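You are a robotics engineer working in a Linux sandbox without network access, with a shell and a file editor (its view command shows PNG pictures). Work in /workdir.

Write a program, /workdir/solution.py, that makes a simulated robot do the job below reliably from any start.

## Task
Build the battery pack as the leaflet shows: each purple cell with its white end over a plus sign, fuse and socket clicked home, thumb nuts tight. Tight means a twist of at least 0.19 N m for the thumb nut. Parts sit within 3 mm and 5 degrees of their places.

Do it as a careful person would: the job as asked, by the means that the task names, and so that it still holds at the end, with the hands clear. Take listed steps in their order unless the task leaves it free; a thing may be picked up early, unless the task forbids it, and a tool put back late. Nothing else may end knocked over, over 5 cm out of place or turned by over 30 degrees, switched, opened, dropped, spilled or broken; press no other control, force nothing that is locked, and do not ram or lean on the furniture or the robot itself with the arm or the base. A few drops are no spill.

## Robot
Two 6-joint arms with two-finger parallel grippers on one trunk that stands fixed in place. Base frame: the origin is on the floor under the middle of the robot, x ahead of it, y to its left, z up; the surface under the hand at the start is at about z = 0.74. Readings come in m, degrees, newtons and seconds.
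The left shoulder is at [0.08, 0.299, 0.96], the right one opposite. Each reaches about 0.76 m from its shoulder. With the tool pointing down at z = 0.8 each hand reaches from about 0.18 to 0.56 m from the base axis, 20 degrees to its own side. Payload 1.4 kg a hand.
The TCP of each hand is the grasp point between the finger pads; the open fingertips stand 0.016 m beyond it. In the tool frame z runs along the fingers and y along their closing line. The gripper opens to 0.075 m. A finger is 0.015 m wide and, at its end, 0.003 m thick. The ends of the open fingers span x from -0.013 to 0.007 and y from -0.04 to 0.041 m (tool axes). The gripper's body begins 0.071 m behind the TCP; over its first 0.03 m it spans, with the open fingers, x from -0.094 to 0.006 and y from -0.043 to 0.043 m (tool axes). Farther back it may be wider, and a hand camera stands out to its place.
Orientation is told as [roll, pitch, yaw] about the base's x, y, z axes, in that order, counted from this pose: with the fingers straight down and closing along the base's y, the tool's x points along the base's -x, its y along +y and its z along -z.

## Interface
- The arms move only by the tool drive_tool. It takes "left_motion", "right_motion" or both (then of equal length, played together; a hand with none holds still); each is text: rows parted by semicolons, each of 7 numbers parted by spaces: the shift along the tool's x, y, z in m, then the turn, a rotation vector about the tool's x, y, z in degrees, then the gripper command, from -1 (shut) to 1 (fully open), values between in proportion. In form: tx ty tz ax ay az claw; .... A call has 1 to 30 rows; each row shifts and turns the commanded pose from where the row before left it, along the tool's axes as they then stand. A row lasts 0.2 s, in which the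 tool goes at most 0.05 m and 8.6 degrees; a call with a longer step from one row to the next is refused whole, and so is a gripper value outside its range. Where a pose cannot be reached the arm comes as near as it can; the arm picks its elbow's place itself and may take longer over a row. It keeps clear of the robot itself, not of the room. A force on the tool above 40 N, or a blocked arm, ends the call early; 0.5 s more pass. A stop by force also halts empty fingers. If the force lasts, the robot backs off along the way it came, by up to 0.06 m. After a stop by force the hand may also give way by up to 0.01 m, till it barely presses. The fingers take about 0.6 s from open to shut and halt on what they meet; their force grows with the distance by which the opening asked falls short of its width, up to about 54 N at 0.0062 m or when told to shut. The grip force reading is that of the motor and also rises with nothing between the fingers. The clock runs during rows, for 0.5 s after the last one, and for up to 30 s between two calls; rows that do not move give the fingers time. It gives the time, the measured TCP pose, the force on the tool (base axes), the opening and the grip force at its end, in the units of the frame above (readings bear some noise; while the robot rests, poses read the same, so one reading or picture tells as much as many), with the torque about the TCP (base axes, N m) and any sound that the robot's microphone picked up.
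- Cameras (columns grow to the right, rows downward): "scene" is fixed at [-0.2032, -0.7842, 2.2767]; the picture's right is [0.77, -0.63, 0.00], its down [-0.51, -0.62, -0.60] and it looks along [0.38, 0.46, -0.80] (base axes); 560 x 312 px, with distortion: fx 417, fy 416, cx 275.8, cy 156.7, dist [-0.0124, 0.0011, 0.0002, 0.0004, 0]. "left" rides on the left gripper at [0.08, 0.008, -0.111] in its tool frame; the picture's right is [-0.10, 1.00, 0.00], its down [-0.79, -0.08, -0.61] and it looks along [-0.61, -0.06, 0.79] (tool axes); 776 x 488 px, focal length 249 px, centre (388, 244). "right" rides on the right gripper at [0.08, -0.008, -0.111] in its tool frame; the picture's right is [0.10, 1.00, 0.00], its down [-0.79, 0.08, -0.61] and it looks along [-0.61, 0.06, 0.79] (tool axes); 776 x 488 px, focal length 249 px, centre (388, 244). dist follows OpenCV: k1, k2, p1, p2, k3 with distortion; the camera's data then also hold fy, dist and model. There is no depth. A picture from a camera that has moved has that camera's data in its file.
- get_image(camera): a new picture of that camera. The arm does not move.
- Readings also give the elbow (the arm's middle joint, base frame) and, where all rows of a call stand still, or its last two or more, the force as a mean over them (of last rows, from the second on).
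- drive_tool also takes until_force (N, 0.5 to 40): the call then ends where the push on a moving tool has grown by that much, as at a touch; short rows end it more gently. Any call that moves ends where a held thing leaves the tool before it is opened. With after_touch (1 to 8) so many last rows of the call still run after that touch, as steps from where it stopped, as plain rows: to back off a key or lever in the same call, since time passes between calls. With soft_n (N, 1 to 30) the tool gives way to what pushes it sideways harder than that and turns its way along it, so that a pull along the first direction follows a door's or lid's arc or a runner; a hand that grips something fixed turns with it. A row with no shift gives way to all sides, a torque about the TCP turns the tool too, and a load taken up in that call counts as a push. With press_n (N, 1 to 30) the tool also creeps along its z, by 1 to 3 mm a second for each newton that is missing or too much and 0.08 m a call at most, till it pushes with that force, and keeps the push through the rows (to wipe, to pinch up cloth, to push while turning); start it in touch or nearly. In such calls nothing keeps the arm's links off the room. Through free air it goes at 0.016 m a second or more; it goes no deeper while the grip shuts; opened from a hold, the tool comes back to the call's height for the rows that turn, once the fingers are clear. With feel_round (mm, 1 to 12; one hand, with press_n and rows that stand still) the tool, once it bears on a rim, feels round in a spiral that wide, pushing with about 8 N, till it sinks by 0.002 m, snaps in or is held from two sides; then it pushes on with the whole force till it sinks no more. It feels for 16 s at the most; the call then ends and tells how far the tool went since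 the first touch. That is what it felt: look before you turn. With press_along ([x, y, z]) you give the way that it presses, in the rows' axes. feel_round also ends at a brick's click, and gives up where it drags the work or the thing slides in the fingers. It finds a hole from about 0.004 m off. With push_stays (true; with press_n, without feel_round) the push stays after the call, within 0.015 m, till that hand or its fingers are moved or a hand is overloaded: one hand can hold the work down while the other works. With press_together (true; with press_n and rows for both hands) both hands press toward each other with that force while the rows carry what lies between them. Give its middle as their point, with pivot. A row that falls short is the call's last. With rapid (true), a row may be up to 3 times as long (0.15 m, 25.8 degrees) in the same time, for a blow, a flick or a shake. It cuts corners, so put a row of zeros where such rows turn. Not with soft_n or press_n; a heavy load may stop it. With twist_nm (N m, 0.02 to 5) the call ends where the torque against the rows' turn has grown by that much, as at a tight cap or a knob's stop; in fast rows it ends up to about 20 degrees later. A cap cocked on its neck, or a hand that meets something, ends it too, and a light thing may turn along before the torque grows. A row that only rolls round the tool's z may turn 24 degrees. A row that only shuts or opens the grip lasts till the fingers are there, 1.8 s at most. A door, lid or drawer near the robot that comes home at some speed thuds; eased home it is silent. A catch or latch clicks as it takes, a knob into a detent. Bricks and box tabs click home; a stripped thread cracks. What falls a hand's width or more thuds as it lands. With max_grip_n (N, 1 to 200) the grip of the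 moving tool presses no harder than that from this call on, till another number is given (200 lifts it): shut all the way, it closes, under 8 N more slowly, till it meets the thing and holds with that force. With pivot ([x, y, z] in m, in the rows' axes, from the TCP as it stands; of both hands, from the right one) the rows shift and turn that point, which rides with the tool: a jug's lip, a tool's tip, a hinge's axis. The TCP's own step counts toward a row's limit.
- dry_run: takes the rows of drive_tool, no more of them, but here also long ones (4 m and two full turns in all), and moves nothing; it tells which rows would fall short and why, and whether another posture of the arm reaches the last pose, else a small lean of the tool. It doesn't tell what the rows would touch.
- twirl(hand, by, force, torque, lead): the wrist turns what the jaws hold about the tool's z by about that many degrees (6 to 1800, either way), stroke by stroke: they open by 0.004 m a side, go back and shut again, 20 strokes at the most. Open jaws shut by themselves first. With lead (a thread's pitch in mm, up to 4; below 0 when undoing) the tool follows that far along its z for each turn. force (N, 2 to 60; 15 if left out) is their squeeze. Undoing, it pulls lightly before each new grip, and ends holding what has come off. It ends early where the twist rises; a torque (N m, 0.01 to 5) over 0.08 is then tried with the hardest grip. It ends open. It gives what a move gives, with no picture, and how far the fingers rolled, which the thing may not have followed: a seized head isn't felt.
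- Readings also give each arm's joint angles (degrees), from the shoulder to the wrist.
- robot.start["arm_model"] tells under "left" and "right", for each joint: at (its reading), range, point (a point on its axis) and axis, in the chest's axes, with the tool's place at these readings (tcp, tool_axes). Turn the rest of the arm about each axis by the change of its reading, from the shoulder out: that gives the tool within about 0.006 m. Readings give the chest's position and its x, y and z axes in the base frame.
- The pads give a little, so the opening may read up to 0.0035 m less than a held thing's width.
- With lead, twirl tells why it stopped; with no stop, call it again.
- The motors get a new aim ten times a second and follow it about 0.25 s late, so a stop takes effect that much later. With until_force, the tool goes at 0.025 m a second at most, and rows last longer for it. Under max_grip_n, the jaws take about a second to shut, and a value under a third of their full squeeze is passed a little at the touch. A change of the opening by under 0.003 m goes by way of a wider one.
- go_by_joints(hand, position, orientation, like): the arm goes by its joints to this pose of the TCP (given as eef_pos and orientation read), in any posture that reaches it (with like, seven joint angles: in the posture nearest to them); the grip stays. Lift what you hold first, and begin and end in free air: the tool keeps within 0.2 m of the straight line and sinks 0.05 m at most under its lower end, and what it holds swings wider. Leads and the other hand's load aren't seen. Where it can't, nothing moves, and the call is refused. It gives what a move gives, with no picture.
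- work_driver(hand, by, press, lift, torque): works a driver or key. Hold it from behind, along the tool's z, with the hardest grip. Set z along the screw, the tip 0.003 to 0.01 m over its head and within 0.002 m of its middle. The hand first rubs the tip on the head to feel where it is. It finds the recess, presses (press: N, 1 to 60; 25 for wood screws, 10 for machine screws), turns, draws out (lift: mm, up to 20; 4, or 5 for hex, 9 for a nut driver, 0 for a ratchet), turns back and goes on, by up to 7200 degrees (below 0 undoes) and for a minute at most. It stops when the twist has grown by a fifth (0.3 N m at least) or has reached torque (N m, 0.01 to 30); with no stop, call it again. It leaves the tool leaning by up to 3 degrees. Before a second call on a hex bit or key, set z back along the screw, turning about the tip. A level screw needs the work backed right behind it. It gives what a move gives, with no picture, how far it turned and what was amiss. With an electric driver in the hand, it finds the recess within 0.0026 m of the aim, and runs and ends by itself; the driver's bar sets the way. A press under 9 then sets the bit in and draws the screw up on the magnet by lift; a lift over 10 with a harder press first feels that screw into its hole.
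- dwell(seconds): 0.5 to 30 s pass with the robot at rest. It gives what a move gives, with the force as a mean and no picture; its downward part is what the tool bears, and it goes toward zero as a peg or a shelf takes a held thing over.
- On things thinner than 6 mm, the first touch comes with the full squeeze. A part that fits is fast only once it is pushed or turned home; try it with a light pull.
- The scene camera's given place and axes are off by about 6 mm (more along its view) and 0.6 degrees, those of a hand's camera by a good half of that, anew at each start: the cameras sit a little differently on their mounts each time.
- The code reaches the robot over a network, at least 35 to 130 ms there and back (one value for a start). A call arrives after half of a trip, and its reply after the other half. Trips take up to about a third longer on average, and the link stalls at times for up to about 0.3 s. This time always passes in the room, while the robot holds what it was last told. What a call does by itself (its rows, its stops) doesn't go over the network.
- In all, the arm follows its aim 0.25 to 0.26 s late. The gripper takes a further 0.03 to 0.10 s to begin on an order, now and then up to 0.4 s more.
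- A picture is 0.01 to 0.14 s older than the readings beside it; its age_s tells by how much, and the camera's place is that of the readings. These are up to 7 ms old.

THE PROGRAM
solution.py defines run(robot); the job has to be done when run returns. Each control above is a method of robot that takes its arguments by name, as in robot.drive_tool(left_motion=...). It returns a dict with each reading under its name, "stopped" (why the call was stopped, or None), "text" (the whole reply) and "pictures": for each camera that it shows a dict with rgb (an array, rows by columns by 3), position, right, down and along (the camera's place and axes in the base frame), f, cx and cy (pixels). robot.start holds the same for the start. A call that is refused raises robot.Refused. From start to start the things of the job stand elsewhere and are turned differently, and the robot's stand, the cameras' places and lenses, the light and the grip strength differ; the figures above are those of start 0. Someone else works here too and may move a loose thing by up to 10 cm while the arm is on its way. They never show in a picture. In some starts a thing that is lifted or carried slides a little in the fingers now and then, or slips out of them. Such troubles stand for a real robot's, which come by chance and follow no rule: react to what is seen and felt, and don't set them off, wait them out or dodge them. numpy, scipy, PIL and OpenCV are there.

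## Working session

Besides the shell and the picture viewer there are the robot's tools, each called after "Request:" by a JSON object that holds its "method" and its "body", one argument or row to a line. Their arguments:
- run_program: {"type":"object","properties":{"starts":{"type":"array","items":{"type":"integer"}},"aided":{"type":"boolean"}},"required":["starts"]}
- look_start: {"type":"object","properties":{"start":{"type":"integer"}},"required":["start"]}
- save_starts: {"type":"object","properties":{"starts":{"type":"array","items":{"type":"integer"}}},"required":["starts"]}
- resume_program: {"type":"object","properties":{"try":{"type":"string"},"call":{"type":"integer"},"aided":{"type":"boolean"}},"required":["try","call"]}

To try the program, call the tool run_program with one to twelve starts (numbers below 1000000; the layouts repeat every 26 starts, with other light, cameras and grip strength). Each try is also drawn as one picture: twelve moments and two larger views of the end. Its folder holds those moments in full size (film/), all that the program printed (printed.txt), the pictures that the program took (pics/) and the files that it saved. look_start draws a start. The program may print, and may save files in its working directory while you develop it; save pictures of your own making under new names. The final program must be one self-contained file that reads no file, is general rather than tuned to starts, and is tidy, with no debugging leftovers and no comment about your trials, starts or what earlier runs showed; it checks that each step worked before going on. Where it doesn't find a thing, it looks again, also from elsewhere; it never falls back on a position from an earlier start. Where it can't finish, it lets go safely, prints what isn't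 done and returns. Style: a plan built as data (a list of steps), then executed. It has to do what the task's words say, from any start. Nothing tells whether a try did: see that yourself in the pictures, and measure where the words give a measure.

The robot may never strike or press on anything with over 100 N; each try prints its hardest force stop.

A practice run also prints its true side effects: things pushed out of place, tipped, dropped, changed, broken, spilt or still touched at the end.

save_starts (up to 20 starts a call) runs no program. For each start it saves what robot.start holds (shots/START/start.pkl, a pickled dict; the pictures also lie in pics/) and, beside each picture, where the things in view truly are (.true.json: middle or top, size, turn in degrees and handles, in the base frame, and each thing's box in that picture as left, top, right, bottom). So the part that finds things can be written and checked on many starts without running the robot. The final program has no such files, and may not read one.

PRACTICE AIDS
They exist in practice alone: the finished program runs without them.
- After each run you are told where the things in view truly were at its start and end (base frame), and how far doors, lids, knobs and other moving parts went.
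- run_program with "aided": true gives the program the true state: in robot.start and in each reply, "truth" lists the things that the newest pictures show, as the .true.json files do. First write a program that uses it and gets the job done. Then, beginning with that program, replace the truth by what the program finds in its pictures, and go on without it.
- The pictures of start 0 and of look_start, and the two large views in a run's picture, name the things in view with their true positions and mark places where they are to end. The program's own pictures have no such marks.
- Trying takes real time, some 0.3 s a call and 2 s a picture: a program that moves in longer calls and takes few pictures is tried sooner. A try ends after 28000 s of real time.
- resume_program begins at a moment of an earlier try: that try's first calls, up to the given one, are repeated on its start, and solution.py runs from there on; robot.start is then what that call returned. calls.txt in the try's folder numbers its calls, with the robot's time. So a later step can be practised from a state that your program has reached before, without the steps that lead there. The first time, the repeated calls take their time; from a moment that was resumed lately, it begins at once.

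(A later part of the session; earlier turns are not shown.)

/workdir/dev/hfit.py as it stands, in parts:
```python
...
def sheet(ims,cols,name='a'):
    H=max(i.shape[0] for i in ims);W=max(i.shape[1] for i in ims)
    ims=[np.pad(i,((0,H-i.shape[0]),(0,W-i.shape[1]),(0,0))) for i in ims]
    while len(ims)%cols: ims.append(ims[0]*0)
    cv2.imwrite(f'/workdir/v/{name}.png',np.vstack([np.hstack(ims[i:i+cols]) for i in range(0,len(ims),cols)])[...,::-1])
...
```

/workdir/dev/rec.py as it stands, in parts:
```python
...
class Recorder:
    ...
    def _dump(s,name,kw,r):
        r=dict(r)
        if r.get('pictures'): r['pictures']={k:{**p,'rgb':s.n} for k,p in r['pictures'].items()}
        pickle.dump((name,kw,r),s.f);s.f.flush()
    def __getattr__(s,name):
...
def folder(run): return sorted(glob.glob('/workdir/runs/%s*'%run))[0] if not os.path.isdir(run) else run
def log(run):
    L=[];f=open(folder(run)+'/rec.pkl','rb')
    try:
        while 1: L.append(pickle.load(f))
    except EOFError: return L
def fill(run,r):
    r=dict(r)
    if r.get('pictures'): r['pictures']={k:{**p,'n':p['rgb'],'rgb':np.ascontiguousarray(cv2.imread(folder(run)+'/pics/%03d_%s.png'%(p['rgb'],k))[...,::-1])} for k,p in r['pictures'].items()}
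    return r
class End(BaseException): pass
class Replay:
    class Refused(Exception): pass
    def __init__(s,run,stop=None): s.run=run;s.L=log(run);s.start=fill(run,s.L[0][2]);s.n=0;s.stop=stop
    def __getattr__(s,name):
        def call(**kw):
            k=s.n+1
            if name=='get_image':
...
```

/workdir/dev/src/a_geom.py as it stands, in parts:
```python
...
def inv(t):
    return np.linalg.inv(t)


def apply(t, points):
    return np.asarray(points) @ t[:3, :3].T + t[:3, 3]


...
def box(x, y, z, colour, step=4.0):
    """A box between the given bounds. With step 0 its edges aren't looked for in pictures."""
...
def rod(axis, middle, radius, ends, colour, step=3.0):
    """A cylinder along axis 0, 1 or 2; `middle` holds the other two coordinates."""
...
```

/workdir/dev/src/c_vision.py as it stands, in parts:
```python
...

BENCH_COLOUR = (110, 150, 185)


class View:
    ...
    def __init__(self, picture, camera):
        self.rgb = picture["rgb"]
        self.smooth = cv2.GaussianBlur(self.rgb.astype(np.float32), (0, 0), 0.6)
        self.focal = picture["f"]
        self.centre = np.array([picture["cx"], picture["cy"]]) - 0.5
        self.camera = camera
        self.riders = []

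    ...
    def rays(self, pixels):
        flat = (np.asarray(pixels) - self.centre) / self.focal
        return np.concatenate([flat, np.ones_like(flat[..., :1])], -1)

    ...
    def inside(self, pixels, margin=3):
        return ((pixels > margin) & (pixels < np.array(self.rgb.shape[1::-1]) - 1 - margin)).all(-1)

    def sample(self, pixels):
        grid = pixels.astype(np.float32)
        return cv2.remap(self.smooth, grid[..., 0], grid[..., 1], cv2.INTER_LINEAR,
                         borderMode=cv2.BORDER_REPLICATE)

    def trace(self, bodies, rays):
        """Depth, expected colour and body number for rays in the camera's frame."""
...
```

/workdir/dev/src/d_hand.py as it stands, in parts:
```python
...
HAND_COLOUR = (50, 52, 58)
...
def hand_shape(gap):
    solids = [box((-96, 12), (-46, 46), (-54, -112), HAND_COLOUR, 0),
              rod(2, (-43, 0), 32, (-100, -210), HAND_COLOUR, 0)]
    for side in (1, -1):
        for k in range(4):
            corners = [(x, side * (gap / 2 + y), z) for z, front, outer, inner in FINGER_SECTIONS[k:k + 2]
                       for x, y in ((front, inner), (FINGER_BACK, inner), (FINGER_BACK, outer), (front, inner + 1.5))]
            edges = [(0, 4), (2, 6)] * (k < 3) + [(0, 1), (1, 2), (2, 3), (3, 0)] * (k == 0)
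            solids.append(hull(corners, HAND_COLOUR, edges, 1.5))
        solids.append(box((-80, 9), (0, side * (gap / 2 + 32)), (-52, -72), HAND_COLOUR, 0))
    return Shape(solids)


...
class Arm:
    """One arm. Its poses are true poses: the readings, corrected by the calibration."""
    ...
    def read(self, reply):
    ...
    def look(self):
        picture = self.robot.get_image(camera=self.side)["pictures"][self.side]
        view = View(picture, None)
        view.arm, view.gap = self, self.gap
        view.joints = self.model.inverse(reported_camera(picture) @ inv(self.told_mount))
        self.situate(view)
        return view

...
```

View /workdir/v/a.png

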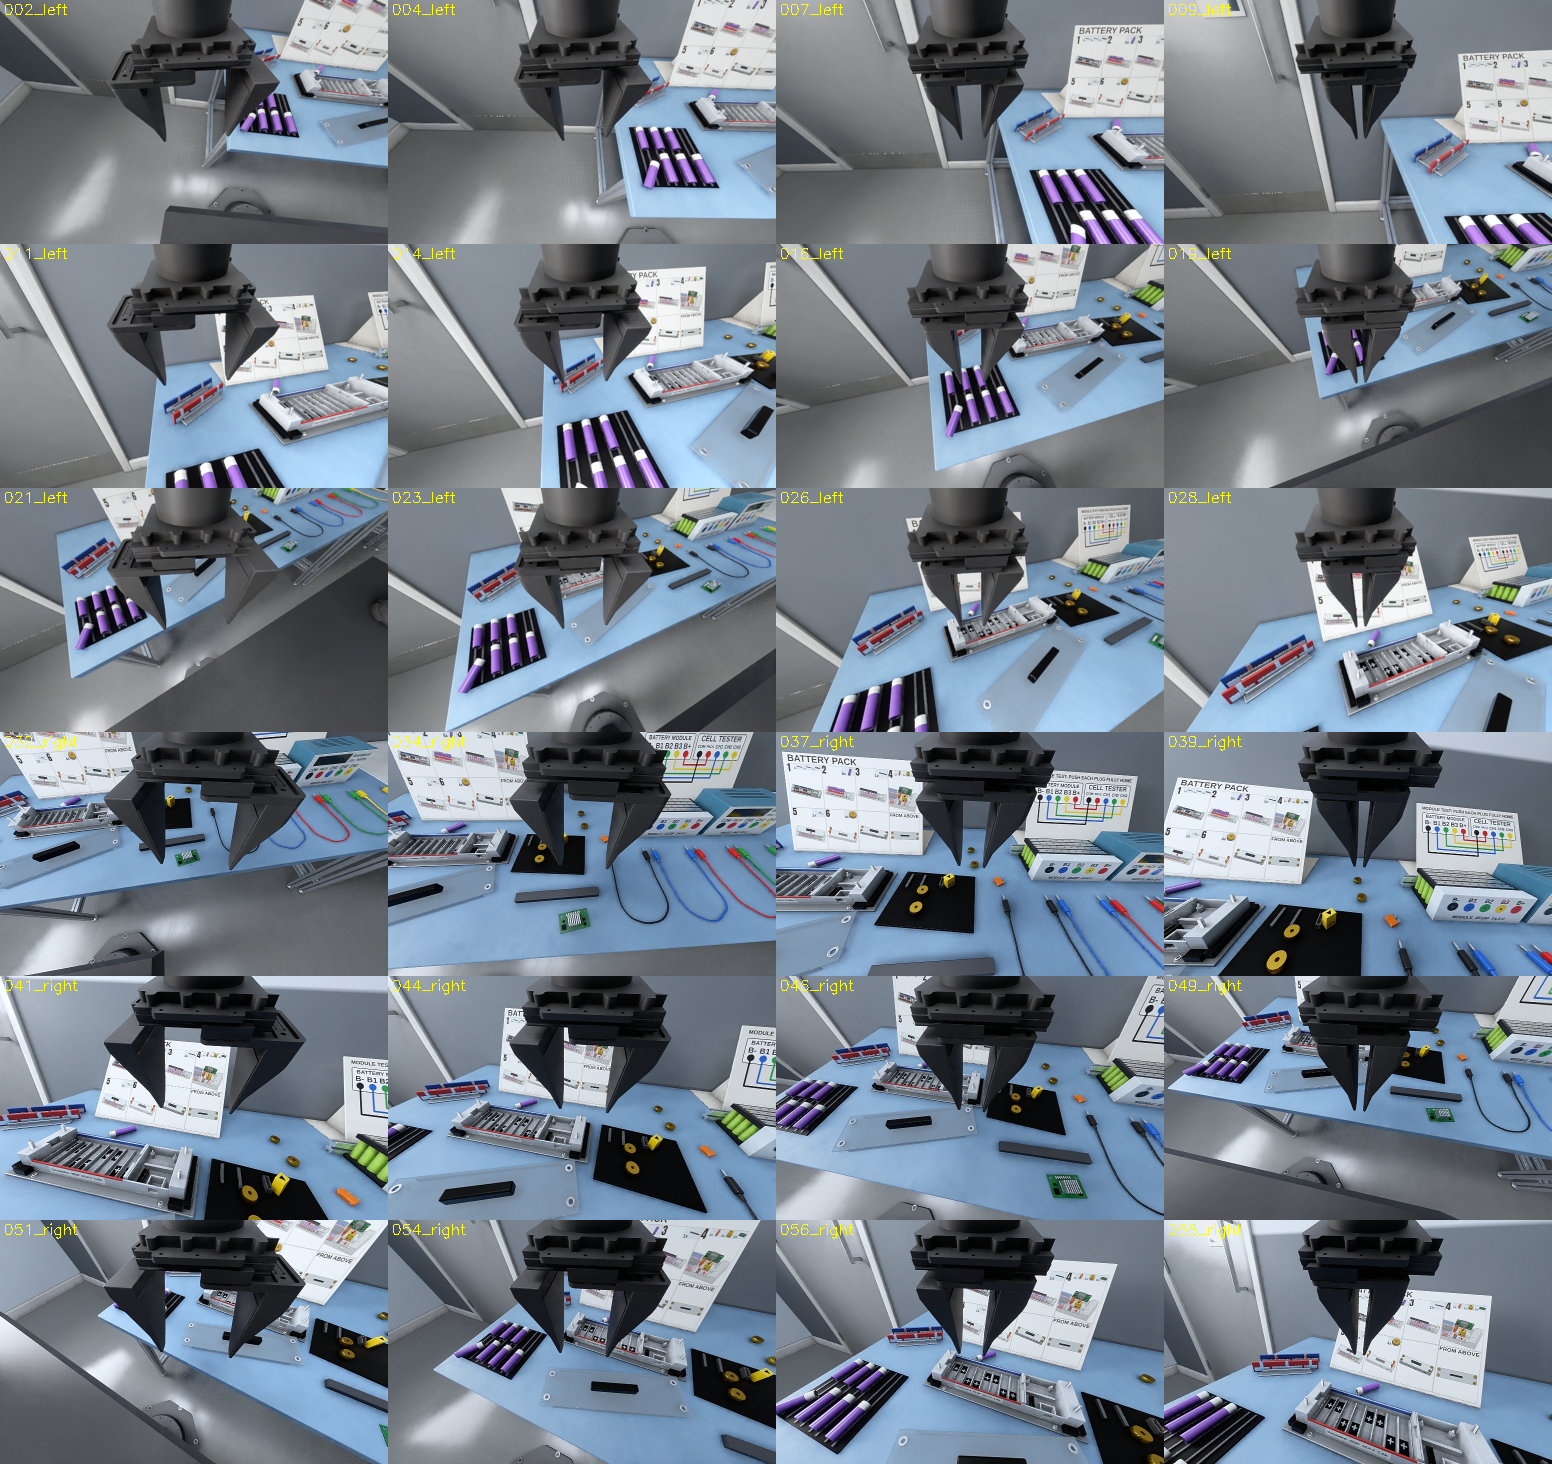

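```bash
cd /workdir/dev; python3 -c "
import pickle;p,_=pickle.load(open('h.pkl','rb'));print({k:round(float(v)*1.0105,1) for k,v in p.items()})"
cat > dv.py <<'E'
import sys; sys.path.insert(0,'/workdir/dev/src')
from rec import *
from d_hand import *
from hfit import draw,sheet,dims
def load(run):
    """arms and all hand views of a run"""
    R=Replay(run);arms={s:Arm(R,s) for s in('left','right')};V=[]
    for n,(name,kw,r) in enumerate(R.L):
        if name=='get_image' and kw['camera'] in arms:
            R.n=n-1;v=arms[kw['camera']].look();v.n=n;V.append(v)
        elif 'left_eef_pos' in r:
            for a in arms.values(): a.read(r)
    return arms,V
def truth(s):
    import json;T={}
    for f in glob.glob(f'/workdir/shots/{s}/pics/*.true.json'):
        for t in json.load(open(f))['things']: T[t['name'],tuple(t['centre'])]=t
    return [(t['name'],np.array(t['centre'])*1e3-[0,0,740],t) for t in T.values()]
E
python3 - <<'E'
from dv import *
ims=[]
for run in('014_start0','014_start5'):
    arms,V=load(run)
    for v in (V[4],V[17]):
        u,w=np.meshgrid(np.arange(776),np.arange(488));px=np.c_[u.ravel(),w.ravel()]
        m=(v.trace([],v.rays(px))[2]>=0).reshape(488,776).astype('u1')
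        im=v.rgb.copy();im[cv2.morphologyEx(m,cv2.MORPH_GRADIENT,np.ones((2,2)))>0]=(255,255,0);ims.append(im[::-1,::-1])
sheet(ims,2)
E
```

```text
{'L': 157.2, 'Wd': 43.1, 'wi': 40.9, 'zb': 3.1, 'zf': 7.6, 'zw': 29.7, 'ze': 41.2, 'yl': 139.0, 'yn': 130.8, 'zn': 41.5, 'nx': 10.9, 'znb': 26.3, 'c0': 118.0, 'rh': 1.2, 'rx': 32.2, 'zr': 17.1, 'p0': -50.2, 'p1': -54.8, 'p2': -58.5, 'zp': 34.8, 'zp2': 35.1, 'yr': -131.0, 'sx': 27.3, 'sy': 144.1, 'sr': 3.0, 'zs': 57.2, 'px': 30.9, 'py0': -68.5, 'py1': -120.8, 'zso': 19.5, 'b0': -64.8, 'b1': -124.9, 'bx0': -0.0, 'bx1': 4.9, 'zbr': 19.4, 'f0': -69.4, 'f1': -80.0, 'fx0': -8.0, 'fx1': -36.5, 'zh': 20.4, 'k0': -89.2, 'k1': -118.4, 'kx': -19.6, 'kt': 2.5, 'zk': 23.9, 'lw': 7.8, 'l0': 4.3, 'l1': 31.0, 'pc': 13.6, 'pl': 5.3, 'pw': 1.3, 'BL': 176.1, 'BW': 58.4, 'j0': 157.8, 'j1': 169.5, 'jx': 50.0, 'zj': 14.6, 'jy': 133.7, 'jx0': 43.5, 'jx1': 55.1, 'bz': 22.2, 'pxw': 39.9, 'nxw': 43.0, 'sor': 4.8}[ WARN:0@0.670] global loadsave.cpp:275 findDecoder imread_('/workdir/runs/014_start0/pics/006_left.png'): can't open/read file: check file path/integrity
Traceback (most recent call last):
  File "<stdin>", line 4, in <module>
  File "/workdir/dev/dv.py", line 10, in load
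    R.n=n-1;v=arms[kw['camera']].look();v.n=n;V.append(v)
              ~~~~~~~~~~~~~~~~~~~~~~~^^
  File "/workdir/dev/src/d_hand.py", line 109, in look
    picture = self.robot.get_image(camera=self.side)["pictures"][self.side]
              ~~~~~~~~~~~~~~~~~~~~^^^^^^^^^^^^^^^^^^
  File "/workdir/dev/rec.py", line 37, in call
    s.n=k;r=fill(s.run,s.L[k][2])
            ~~~~^^^^^^^^^^^^^^^^^
  File "/workdir/dev/rec.py", line 24, in fill
    if r.get('pictures'): r['pictures']={k:{**p,'n':p['rgb'],'rgb':np.ascontiguousarray(cv2.imread(folder(run)+'/pics/%03d_%s.png'%(p['rgb'],k))[...,::-1])} for k,p in r['pictures'].items()}
                                                                                        ~~~~~~~~~~~~~~~~~~~~~~~~~~~~~~~~~~~~~~~~~~~~~~~~~~~~~~~~^^^^^^^^^^
TypeError: 'NoneType' object is not subscriptable
```

View /workdir/v/a.png

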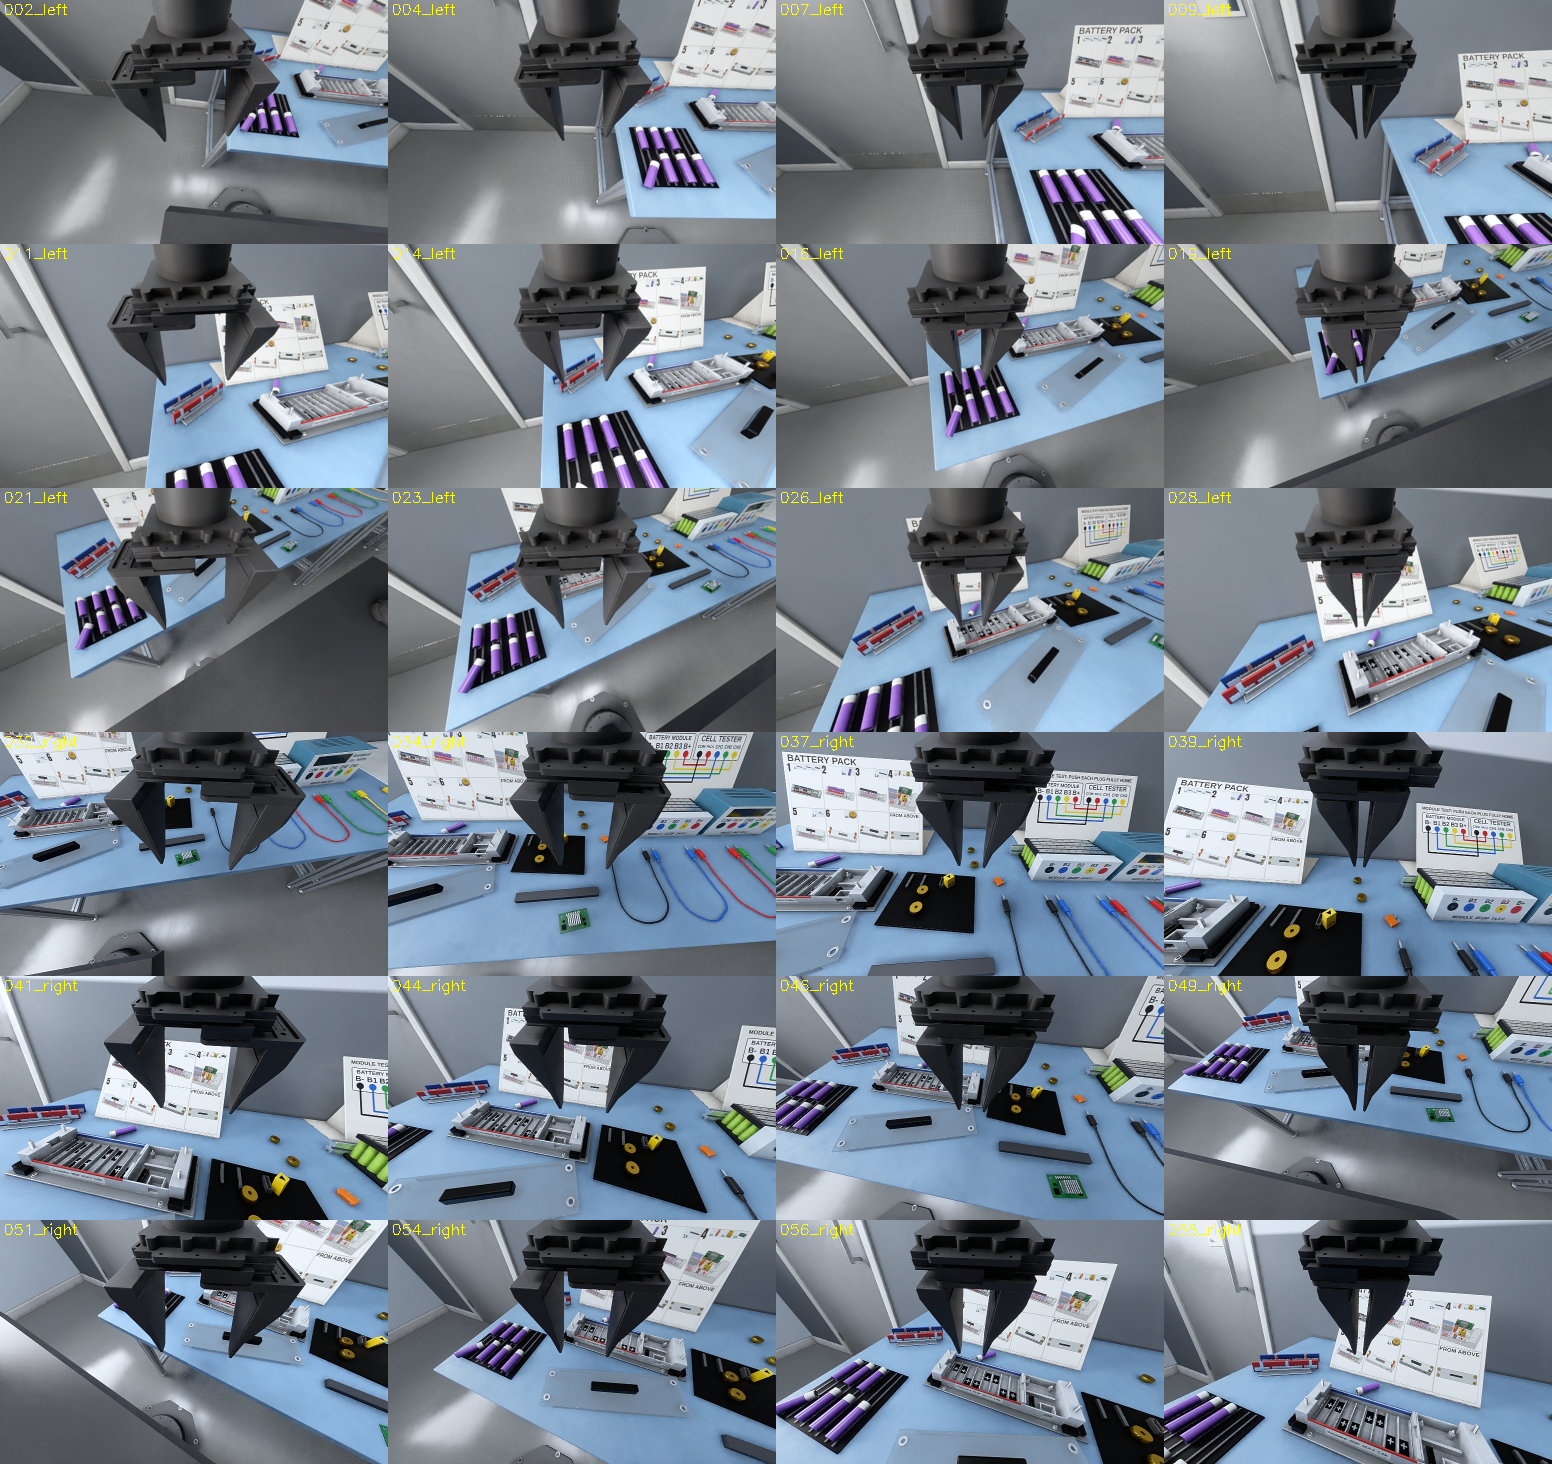

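```bash
cd /workdir/runs/014_start0; head -c 1200 calls.txt; ls pics | tr '\n' ' ' | head -c 400; cd ../../dev; python3 -c "
from rec import *
for n,k,r in log('014_start0')[:8]: print(n,len(k.get('left_motion','').split(';')),r['stopped'],r.get('clock'),list(r.get('pictures',{})),r['text'][:100].replace('\n','|'))"
```

```text
1 2.2 s drive_tool
2 2.3 s get_image
3 4.5 s drive_tool
4 4.5 s get_image
5 6.5 s drive_tool
6 6.6 s get_image
7 8.6 s drive_tool
8 8.6 s get_image
9 11.2 s drive_tool
10 11.2 s get_image
11 13.4 s drive_tool
12 13.4 s get_image
13 15.4 s drive_tool
14 15.5 s get_image
15 17.7 s drive_tool
16 17.7 s get_image
17 20.3 s drive_tool
18 20.3 s get_image
19 22.3 s drive_tool
20 22.4 s get_image
21 24.6 s drive_tool
22 24.6 s get_image
23 26.6 s drive_tool
24 26.6 s get_image
25 30.2 s drive_tool
26 32.4 s drive_tool
27 32.4 s get_image
28 34.6 s drive_tool
29 34.6 s get_image
30 36.7 s drive_tool
31 36.8 s get_image
32 38.9 s drive_tool
33 38.9 s get_image
34 41.5 s drive_tool
35 41.5 s get_image
36 43.5 s drive_tool
37 43.6 s get_image
38 45.6 s drive_tool
39 45.7 s get_image
40 47.9 s drive_tool
41 47.9 s get_image
42 50.5 s drive_tool
43 50.5 s get_image
44 52.7 s drive_tool
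45 52.8 s get_image
46 54.9 s drive_tool
47 54.9 s get_image
48 56.9 s drive_tool
49 56.9 s get_image
50 60.3 s drive_tool
000_left.json 000_left.png 000_right.json 000_right.png 000_scene.json 000_scene.png 002_left.json 002_left.png 004_left.json 004_left.png 007_left.json 007_left.png 009_left.json 009_left.png 011_left.json 011_left.png 014_left.json 014_left.png 016_left.json 016_left.png 018_left.json 018_left.png 021_left.json 021_left.png 023_left.json 023_left.png 025_left.json 025_left.png 028_left.json 028_start 1 None 0.0 ['scene', 'right', 'left'] clock: 0.0|left_eef_pos: [0.2711, 0.2903, 0.969]|left_orientation: [0.3, -0.4, -0.4]|left_wrist_forc
drive_tool 8 None 2.2 [] clock: 2.2|left_eef_pos: [0.2505, 0.4082, 0.933]|left_orientation: [-0.4, 7.6, 12.7]|left_wrist_forc
get_image 1 None None ['left'] taken
drive_tool 8 None 4.5 [] clock: 4.5|left_eef_pos: [0.3801, 0.4122, 0.9345]|left_orientation: [0.5, -0.6, 7.2]|left_wrist_forc
get_image 1 None None ['left'] taken
drive_tool 7 None 6.5 [] clock: 6.5|left_eef_pos: [0.4698, 0.4128, 0.9364]|left_orientation: [0.7, -15.4, 5.5]|left_wrist_for
get_image 1 None None ['left'] taken
drive_tool 7 None 8.6 [] clock: 8.6|left_eef_pos: [0.5204, 0.4124, 0.9341]|left_orientation: [0.7, -30.4, 5.0]|left_wrist_for
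```

```bash
cd /workdir/dev; python3 - <<'E'
s=open('rec.py').read()
s=s.replace("""        if r.get('pictures'): r['pictures']={k:{**p,'rgb':s.n} for k,p in r['pictures'].items()}
""","""        if r.get('pictures'): r['pictures']={k:{**p,'rgb':s.n if name!='start' else cv2.imencode('.png',p['rgb'])[1]} for k,p in r['pictures'].items()}
""")
a=s.index('def log(run)');b=s.index('class End')
s=s[:a]+'''def log(run):
    L=[];f=open(folder(run)+'/rec.pkl','rb')
    try:
        while 1: L.append(pickle.load(f))
    except (EOFError,pickle.UnpicklingError): pass
    F=sorted(glob.glob(folder(run)+'/pics/*.png'),key=lambda f:int(os.path.basename(f).split('_')[0]));G=[l for l in L if l[0]=='get_image']
    F=[f for f in F if not os.path.basename(f).startswith('000_')];F=F[len(F)-len(G):] if len(F)>len(G)+1 else F
    for l,f in zip(G,F): l[2]['pictures'][l[1]['camera']]['rgb']=f
    for k,p in L[0][2].get('pictures',{}).items():
        if isinstance(p['rgb'],int): p['rgb']=folder(run)+'/pics/000_%s.png'%k
    return L
def fill(run,r):
    r=dict(r)
    if r.get('pictures'): r['pictures']={k:{**p,'rgb':np.ascontiguousarray(cv2.imread(p['rgb'])[...,::-1]) if isinstance(p['rgb'],str) else cv2.imdecode(p['rgb'],1)} for k,p in r['pictures'].items()}
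    return r
'''+s[b:]
open('rec.py','w').write(s)
E
python3 - <<'E'
from dv import *
ims=[]
for run in('014_start0','014_start5'):
    arms,V=load(run)
    for v in (V[4],V[17]):
        u,w=np.meshgrid(np.arange(776),np.arange(488));px=np.c_[u.ravel(),w.ravel()]
        m=(v.trace([],v.rays(px))[2]>=0).reshape(488,776).astype('u1')
        im=v.rgb.copy();im[cv2.morphologyEx(m,cv2.MORPH_GRADIENT,np.ones((2,2)))>0]=(255,255,0);ims.append(im[::-1,::-1][:,60:-60])
sheet(ims,2)
E
```

```text
(no output)
```

View /workdir/v/a.png

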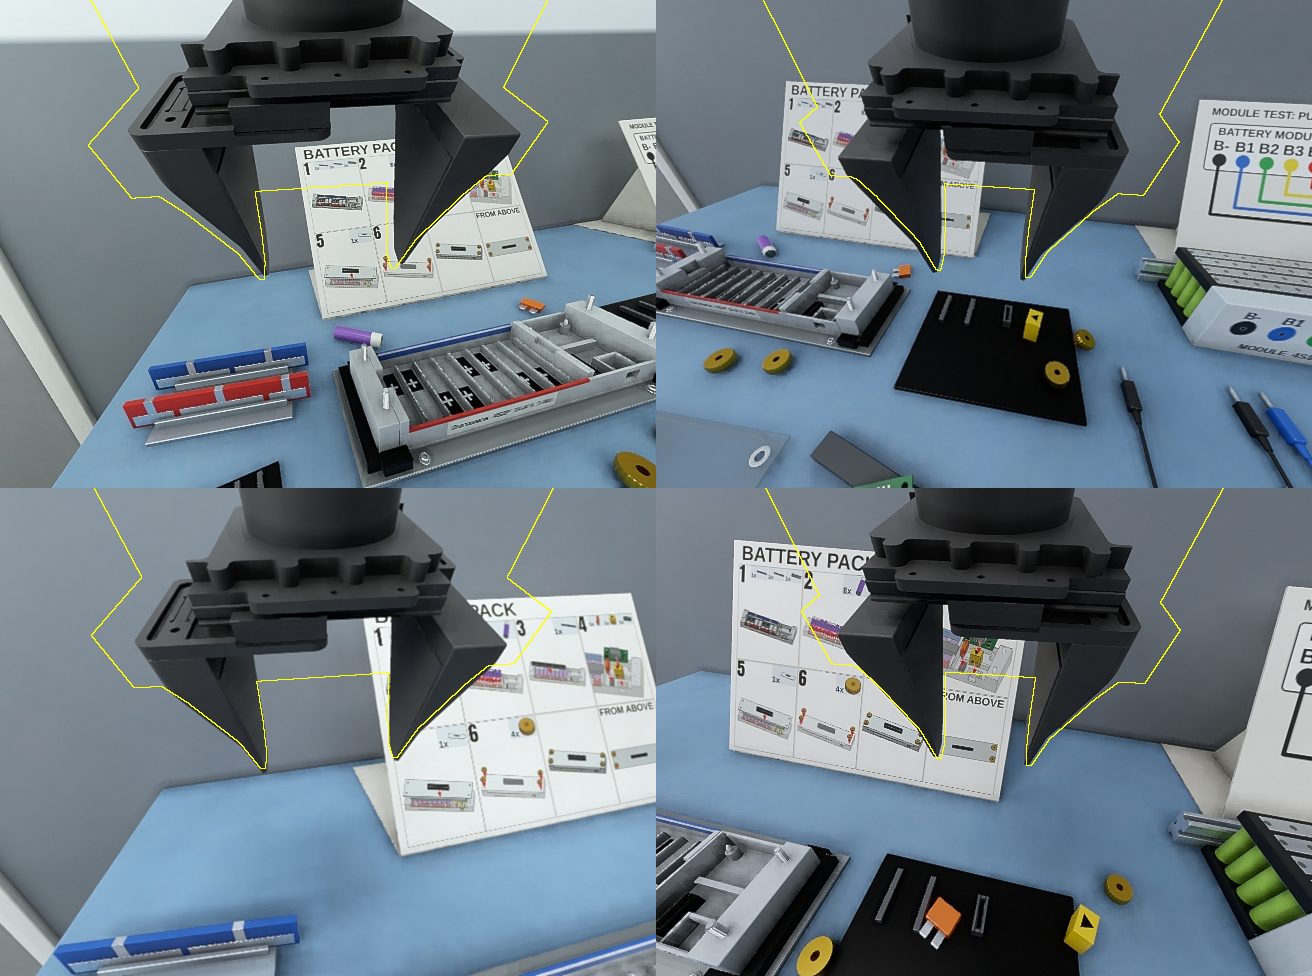

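```bash
cd /workdir/dev; python3 - <<'E'
s=open('src/d_hand.py').read()
s=s.replace('''[box((-96, 12), (-46, 46), (-54, -112), HAND_COLOUR, 0),
              rod(2, (-43, 0), 32, (-100, -210), HAND_COLOUR, 0)]''','''[box((-94, 3), (-42, 42), (-66, -85), HAND_COLOUR, 0),
              box((-80, -7), (-39, 39), (-85, -104), HAND_COLOUR, 0),
              rod(2, (-43, 0), 31, (-100, -210), HAND_COLOUR, 0)]''')
s=s.replace("box((-80, 9), (0, side * (gap / 2 + 32)), (-52, -72), HAND_COLOUR, 0)","box((-80, 7), (0, side * (gap / 2 + 29)), (-54, -72), HAND_COLOUR, 0)")
open('src/d_hand.py','w').write(s)
s=open('src/c_vision.py').read()
s=s.replace('''        self.rgb = picture["rgb"]
        self.smooth = cv2.GaussianBlur(self.rgb.astype(np.float32), (0, 0), 0.6)
''','''        self.rgb = cv2.GaussianBlur(np.ascontiguousarray(picture["rgb"]), (0, 0), 0.6)
''').replace('''cv2.remap(self.smooth, grid[..., 0], grid[..., 1], cv2.INTER_LINEAR,
                         borderMode=cv2.BORDER_REPLICATE)
''','''cv2.remap(self.rgb, grid[..., 0], grid[..., 1], cv2.INTER_LINEAR,
                         borderMode=cv2.BORDER_REPLICATE).astype(np.float32)

    @functools.cached_property
    def tints(self):
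        """The kind of colour at each pixel."""
        hue, saturation, value = cv2.split(cv2.cvtColor(self.rgb.astype(np.float32), cv2.COLOR_RGB2HSV))
        bluish = (hue > 192) & (hue < 232)
        bench = value[bluish & (saturation > 0.28) & (saturation < 0.6) & (value > 90)]
        value = value / (np.median(bench) if len(bench) > 3000 else 190)
        vivid = (saturation > 0.42) & (value > 0.22)
        rules = {RED: vivid & ((hue < 11) | (hue > 335)),
                 ORANGE: vivid & (hue < 31),
                 YELLOW: vivid & (hue < 64),
                 GREEN: vivid & (hue > 105) & (hue < 170),
                 PURPLE: (saturation > 0.25) & (value > 0.22) & (hue > 245) & (hue < 310),
                 BLUE: vivid & (hue > 200) & (hue < 245) & (saturation > 0.63),
                 BLACK: value < 0.2,
                 BENCH: bluish & (saturation > 0.27) & (value > 0.5),
                 DARK: (value < 0.55) & (saturation < 0.36),
                 PALE: bluish & (saturation > 0.15),
                 GREY: saturation < 0.2}
        tints = np.select(list(rules.values()), list(rules), OTHER).astype(np.uint8)
        rows, columns = tints.shape
        coarse = np.mgrid[2:rows:4, 2:columns:4][::-1].transpose(1, 2, 0)
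        hand = (self.trace([], self.rays(coarse.reshape(-1, 2)))[2] >= 0).reshape(coarse.shape[:2])
        hand = cv2.dilate(hand.astype(np.uint8), np.ones((3, 3), np.uint8))
        tints[cv2.resize(hand, (columns, rows), interpolation=cv2.INTER_NEAREST) > 0] = UNSEEN
        return tints

    def tints_at(self, points):
        local = apply(inv(self.camera), points)
        pixels = self.pixels(local)
        seen = (local[..., 2] > 20) & self.inside(pixels, 0)
        column, row = np.moveaxis(np.rint(pixels * seen[..., None]).astype(int), -1, 0)
        return np.where(seen, self.tints[row, column], UNSEEN)
''').replace('''BENCH_COLOUR = (110, 150, 185)
''','''BENCH_COLOUR = (110, 150, 185)
UNSEEN, OTHER, BENCH, PALE, GREY, DARK, BLACK, RED, ORANGE, YELLOW, GREEN, BLUE, PURPLE = range(13)
''')
open('src/c_vision.py','w').write(s)
E
cat >> dv.py <<'E'
PAL=np.array([(0,90,90),(255,0,255),(90,170,255),(170,255,255),(230,230,230),(110,100,70),(0,0,0),(255,0,0),(255,140,0),(255,255,0),(0,200,0),(0,0,255),(140,0,200)],'u1')
E
python3 - <<'E'
from dv import *
ims=[]
for run,I in(('014_start0',(5,18,21)),('014_start5',(7,10,18)),('014_start4',(10,13,21))):
    arms,V=load(run)
    for i in I:
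        t=time.time();m=V[i].tints;ims.append(cv2.resize(PAL[m][::-1,::-1],None,fx=.65,fy=.65,interpolation=cv2.INTER_AREA))
print(time.time()-t);sheet(ims,3)
E
```

```text
0.07250642776489258
```

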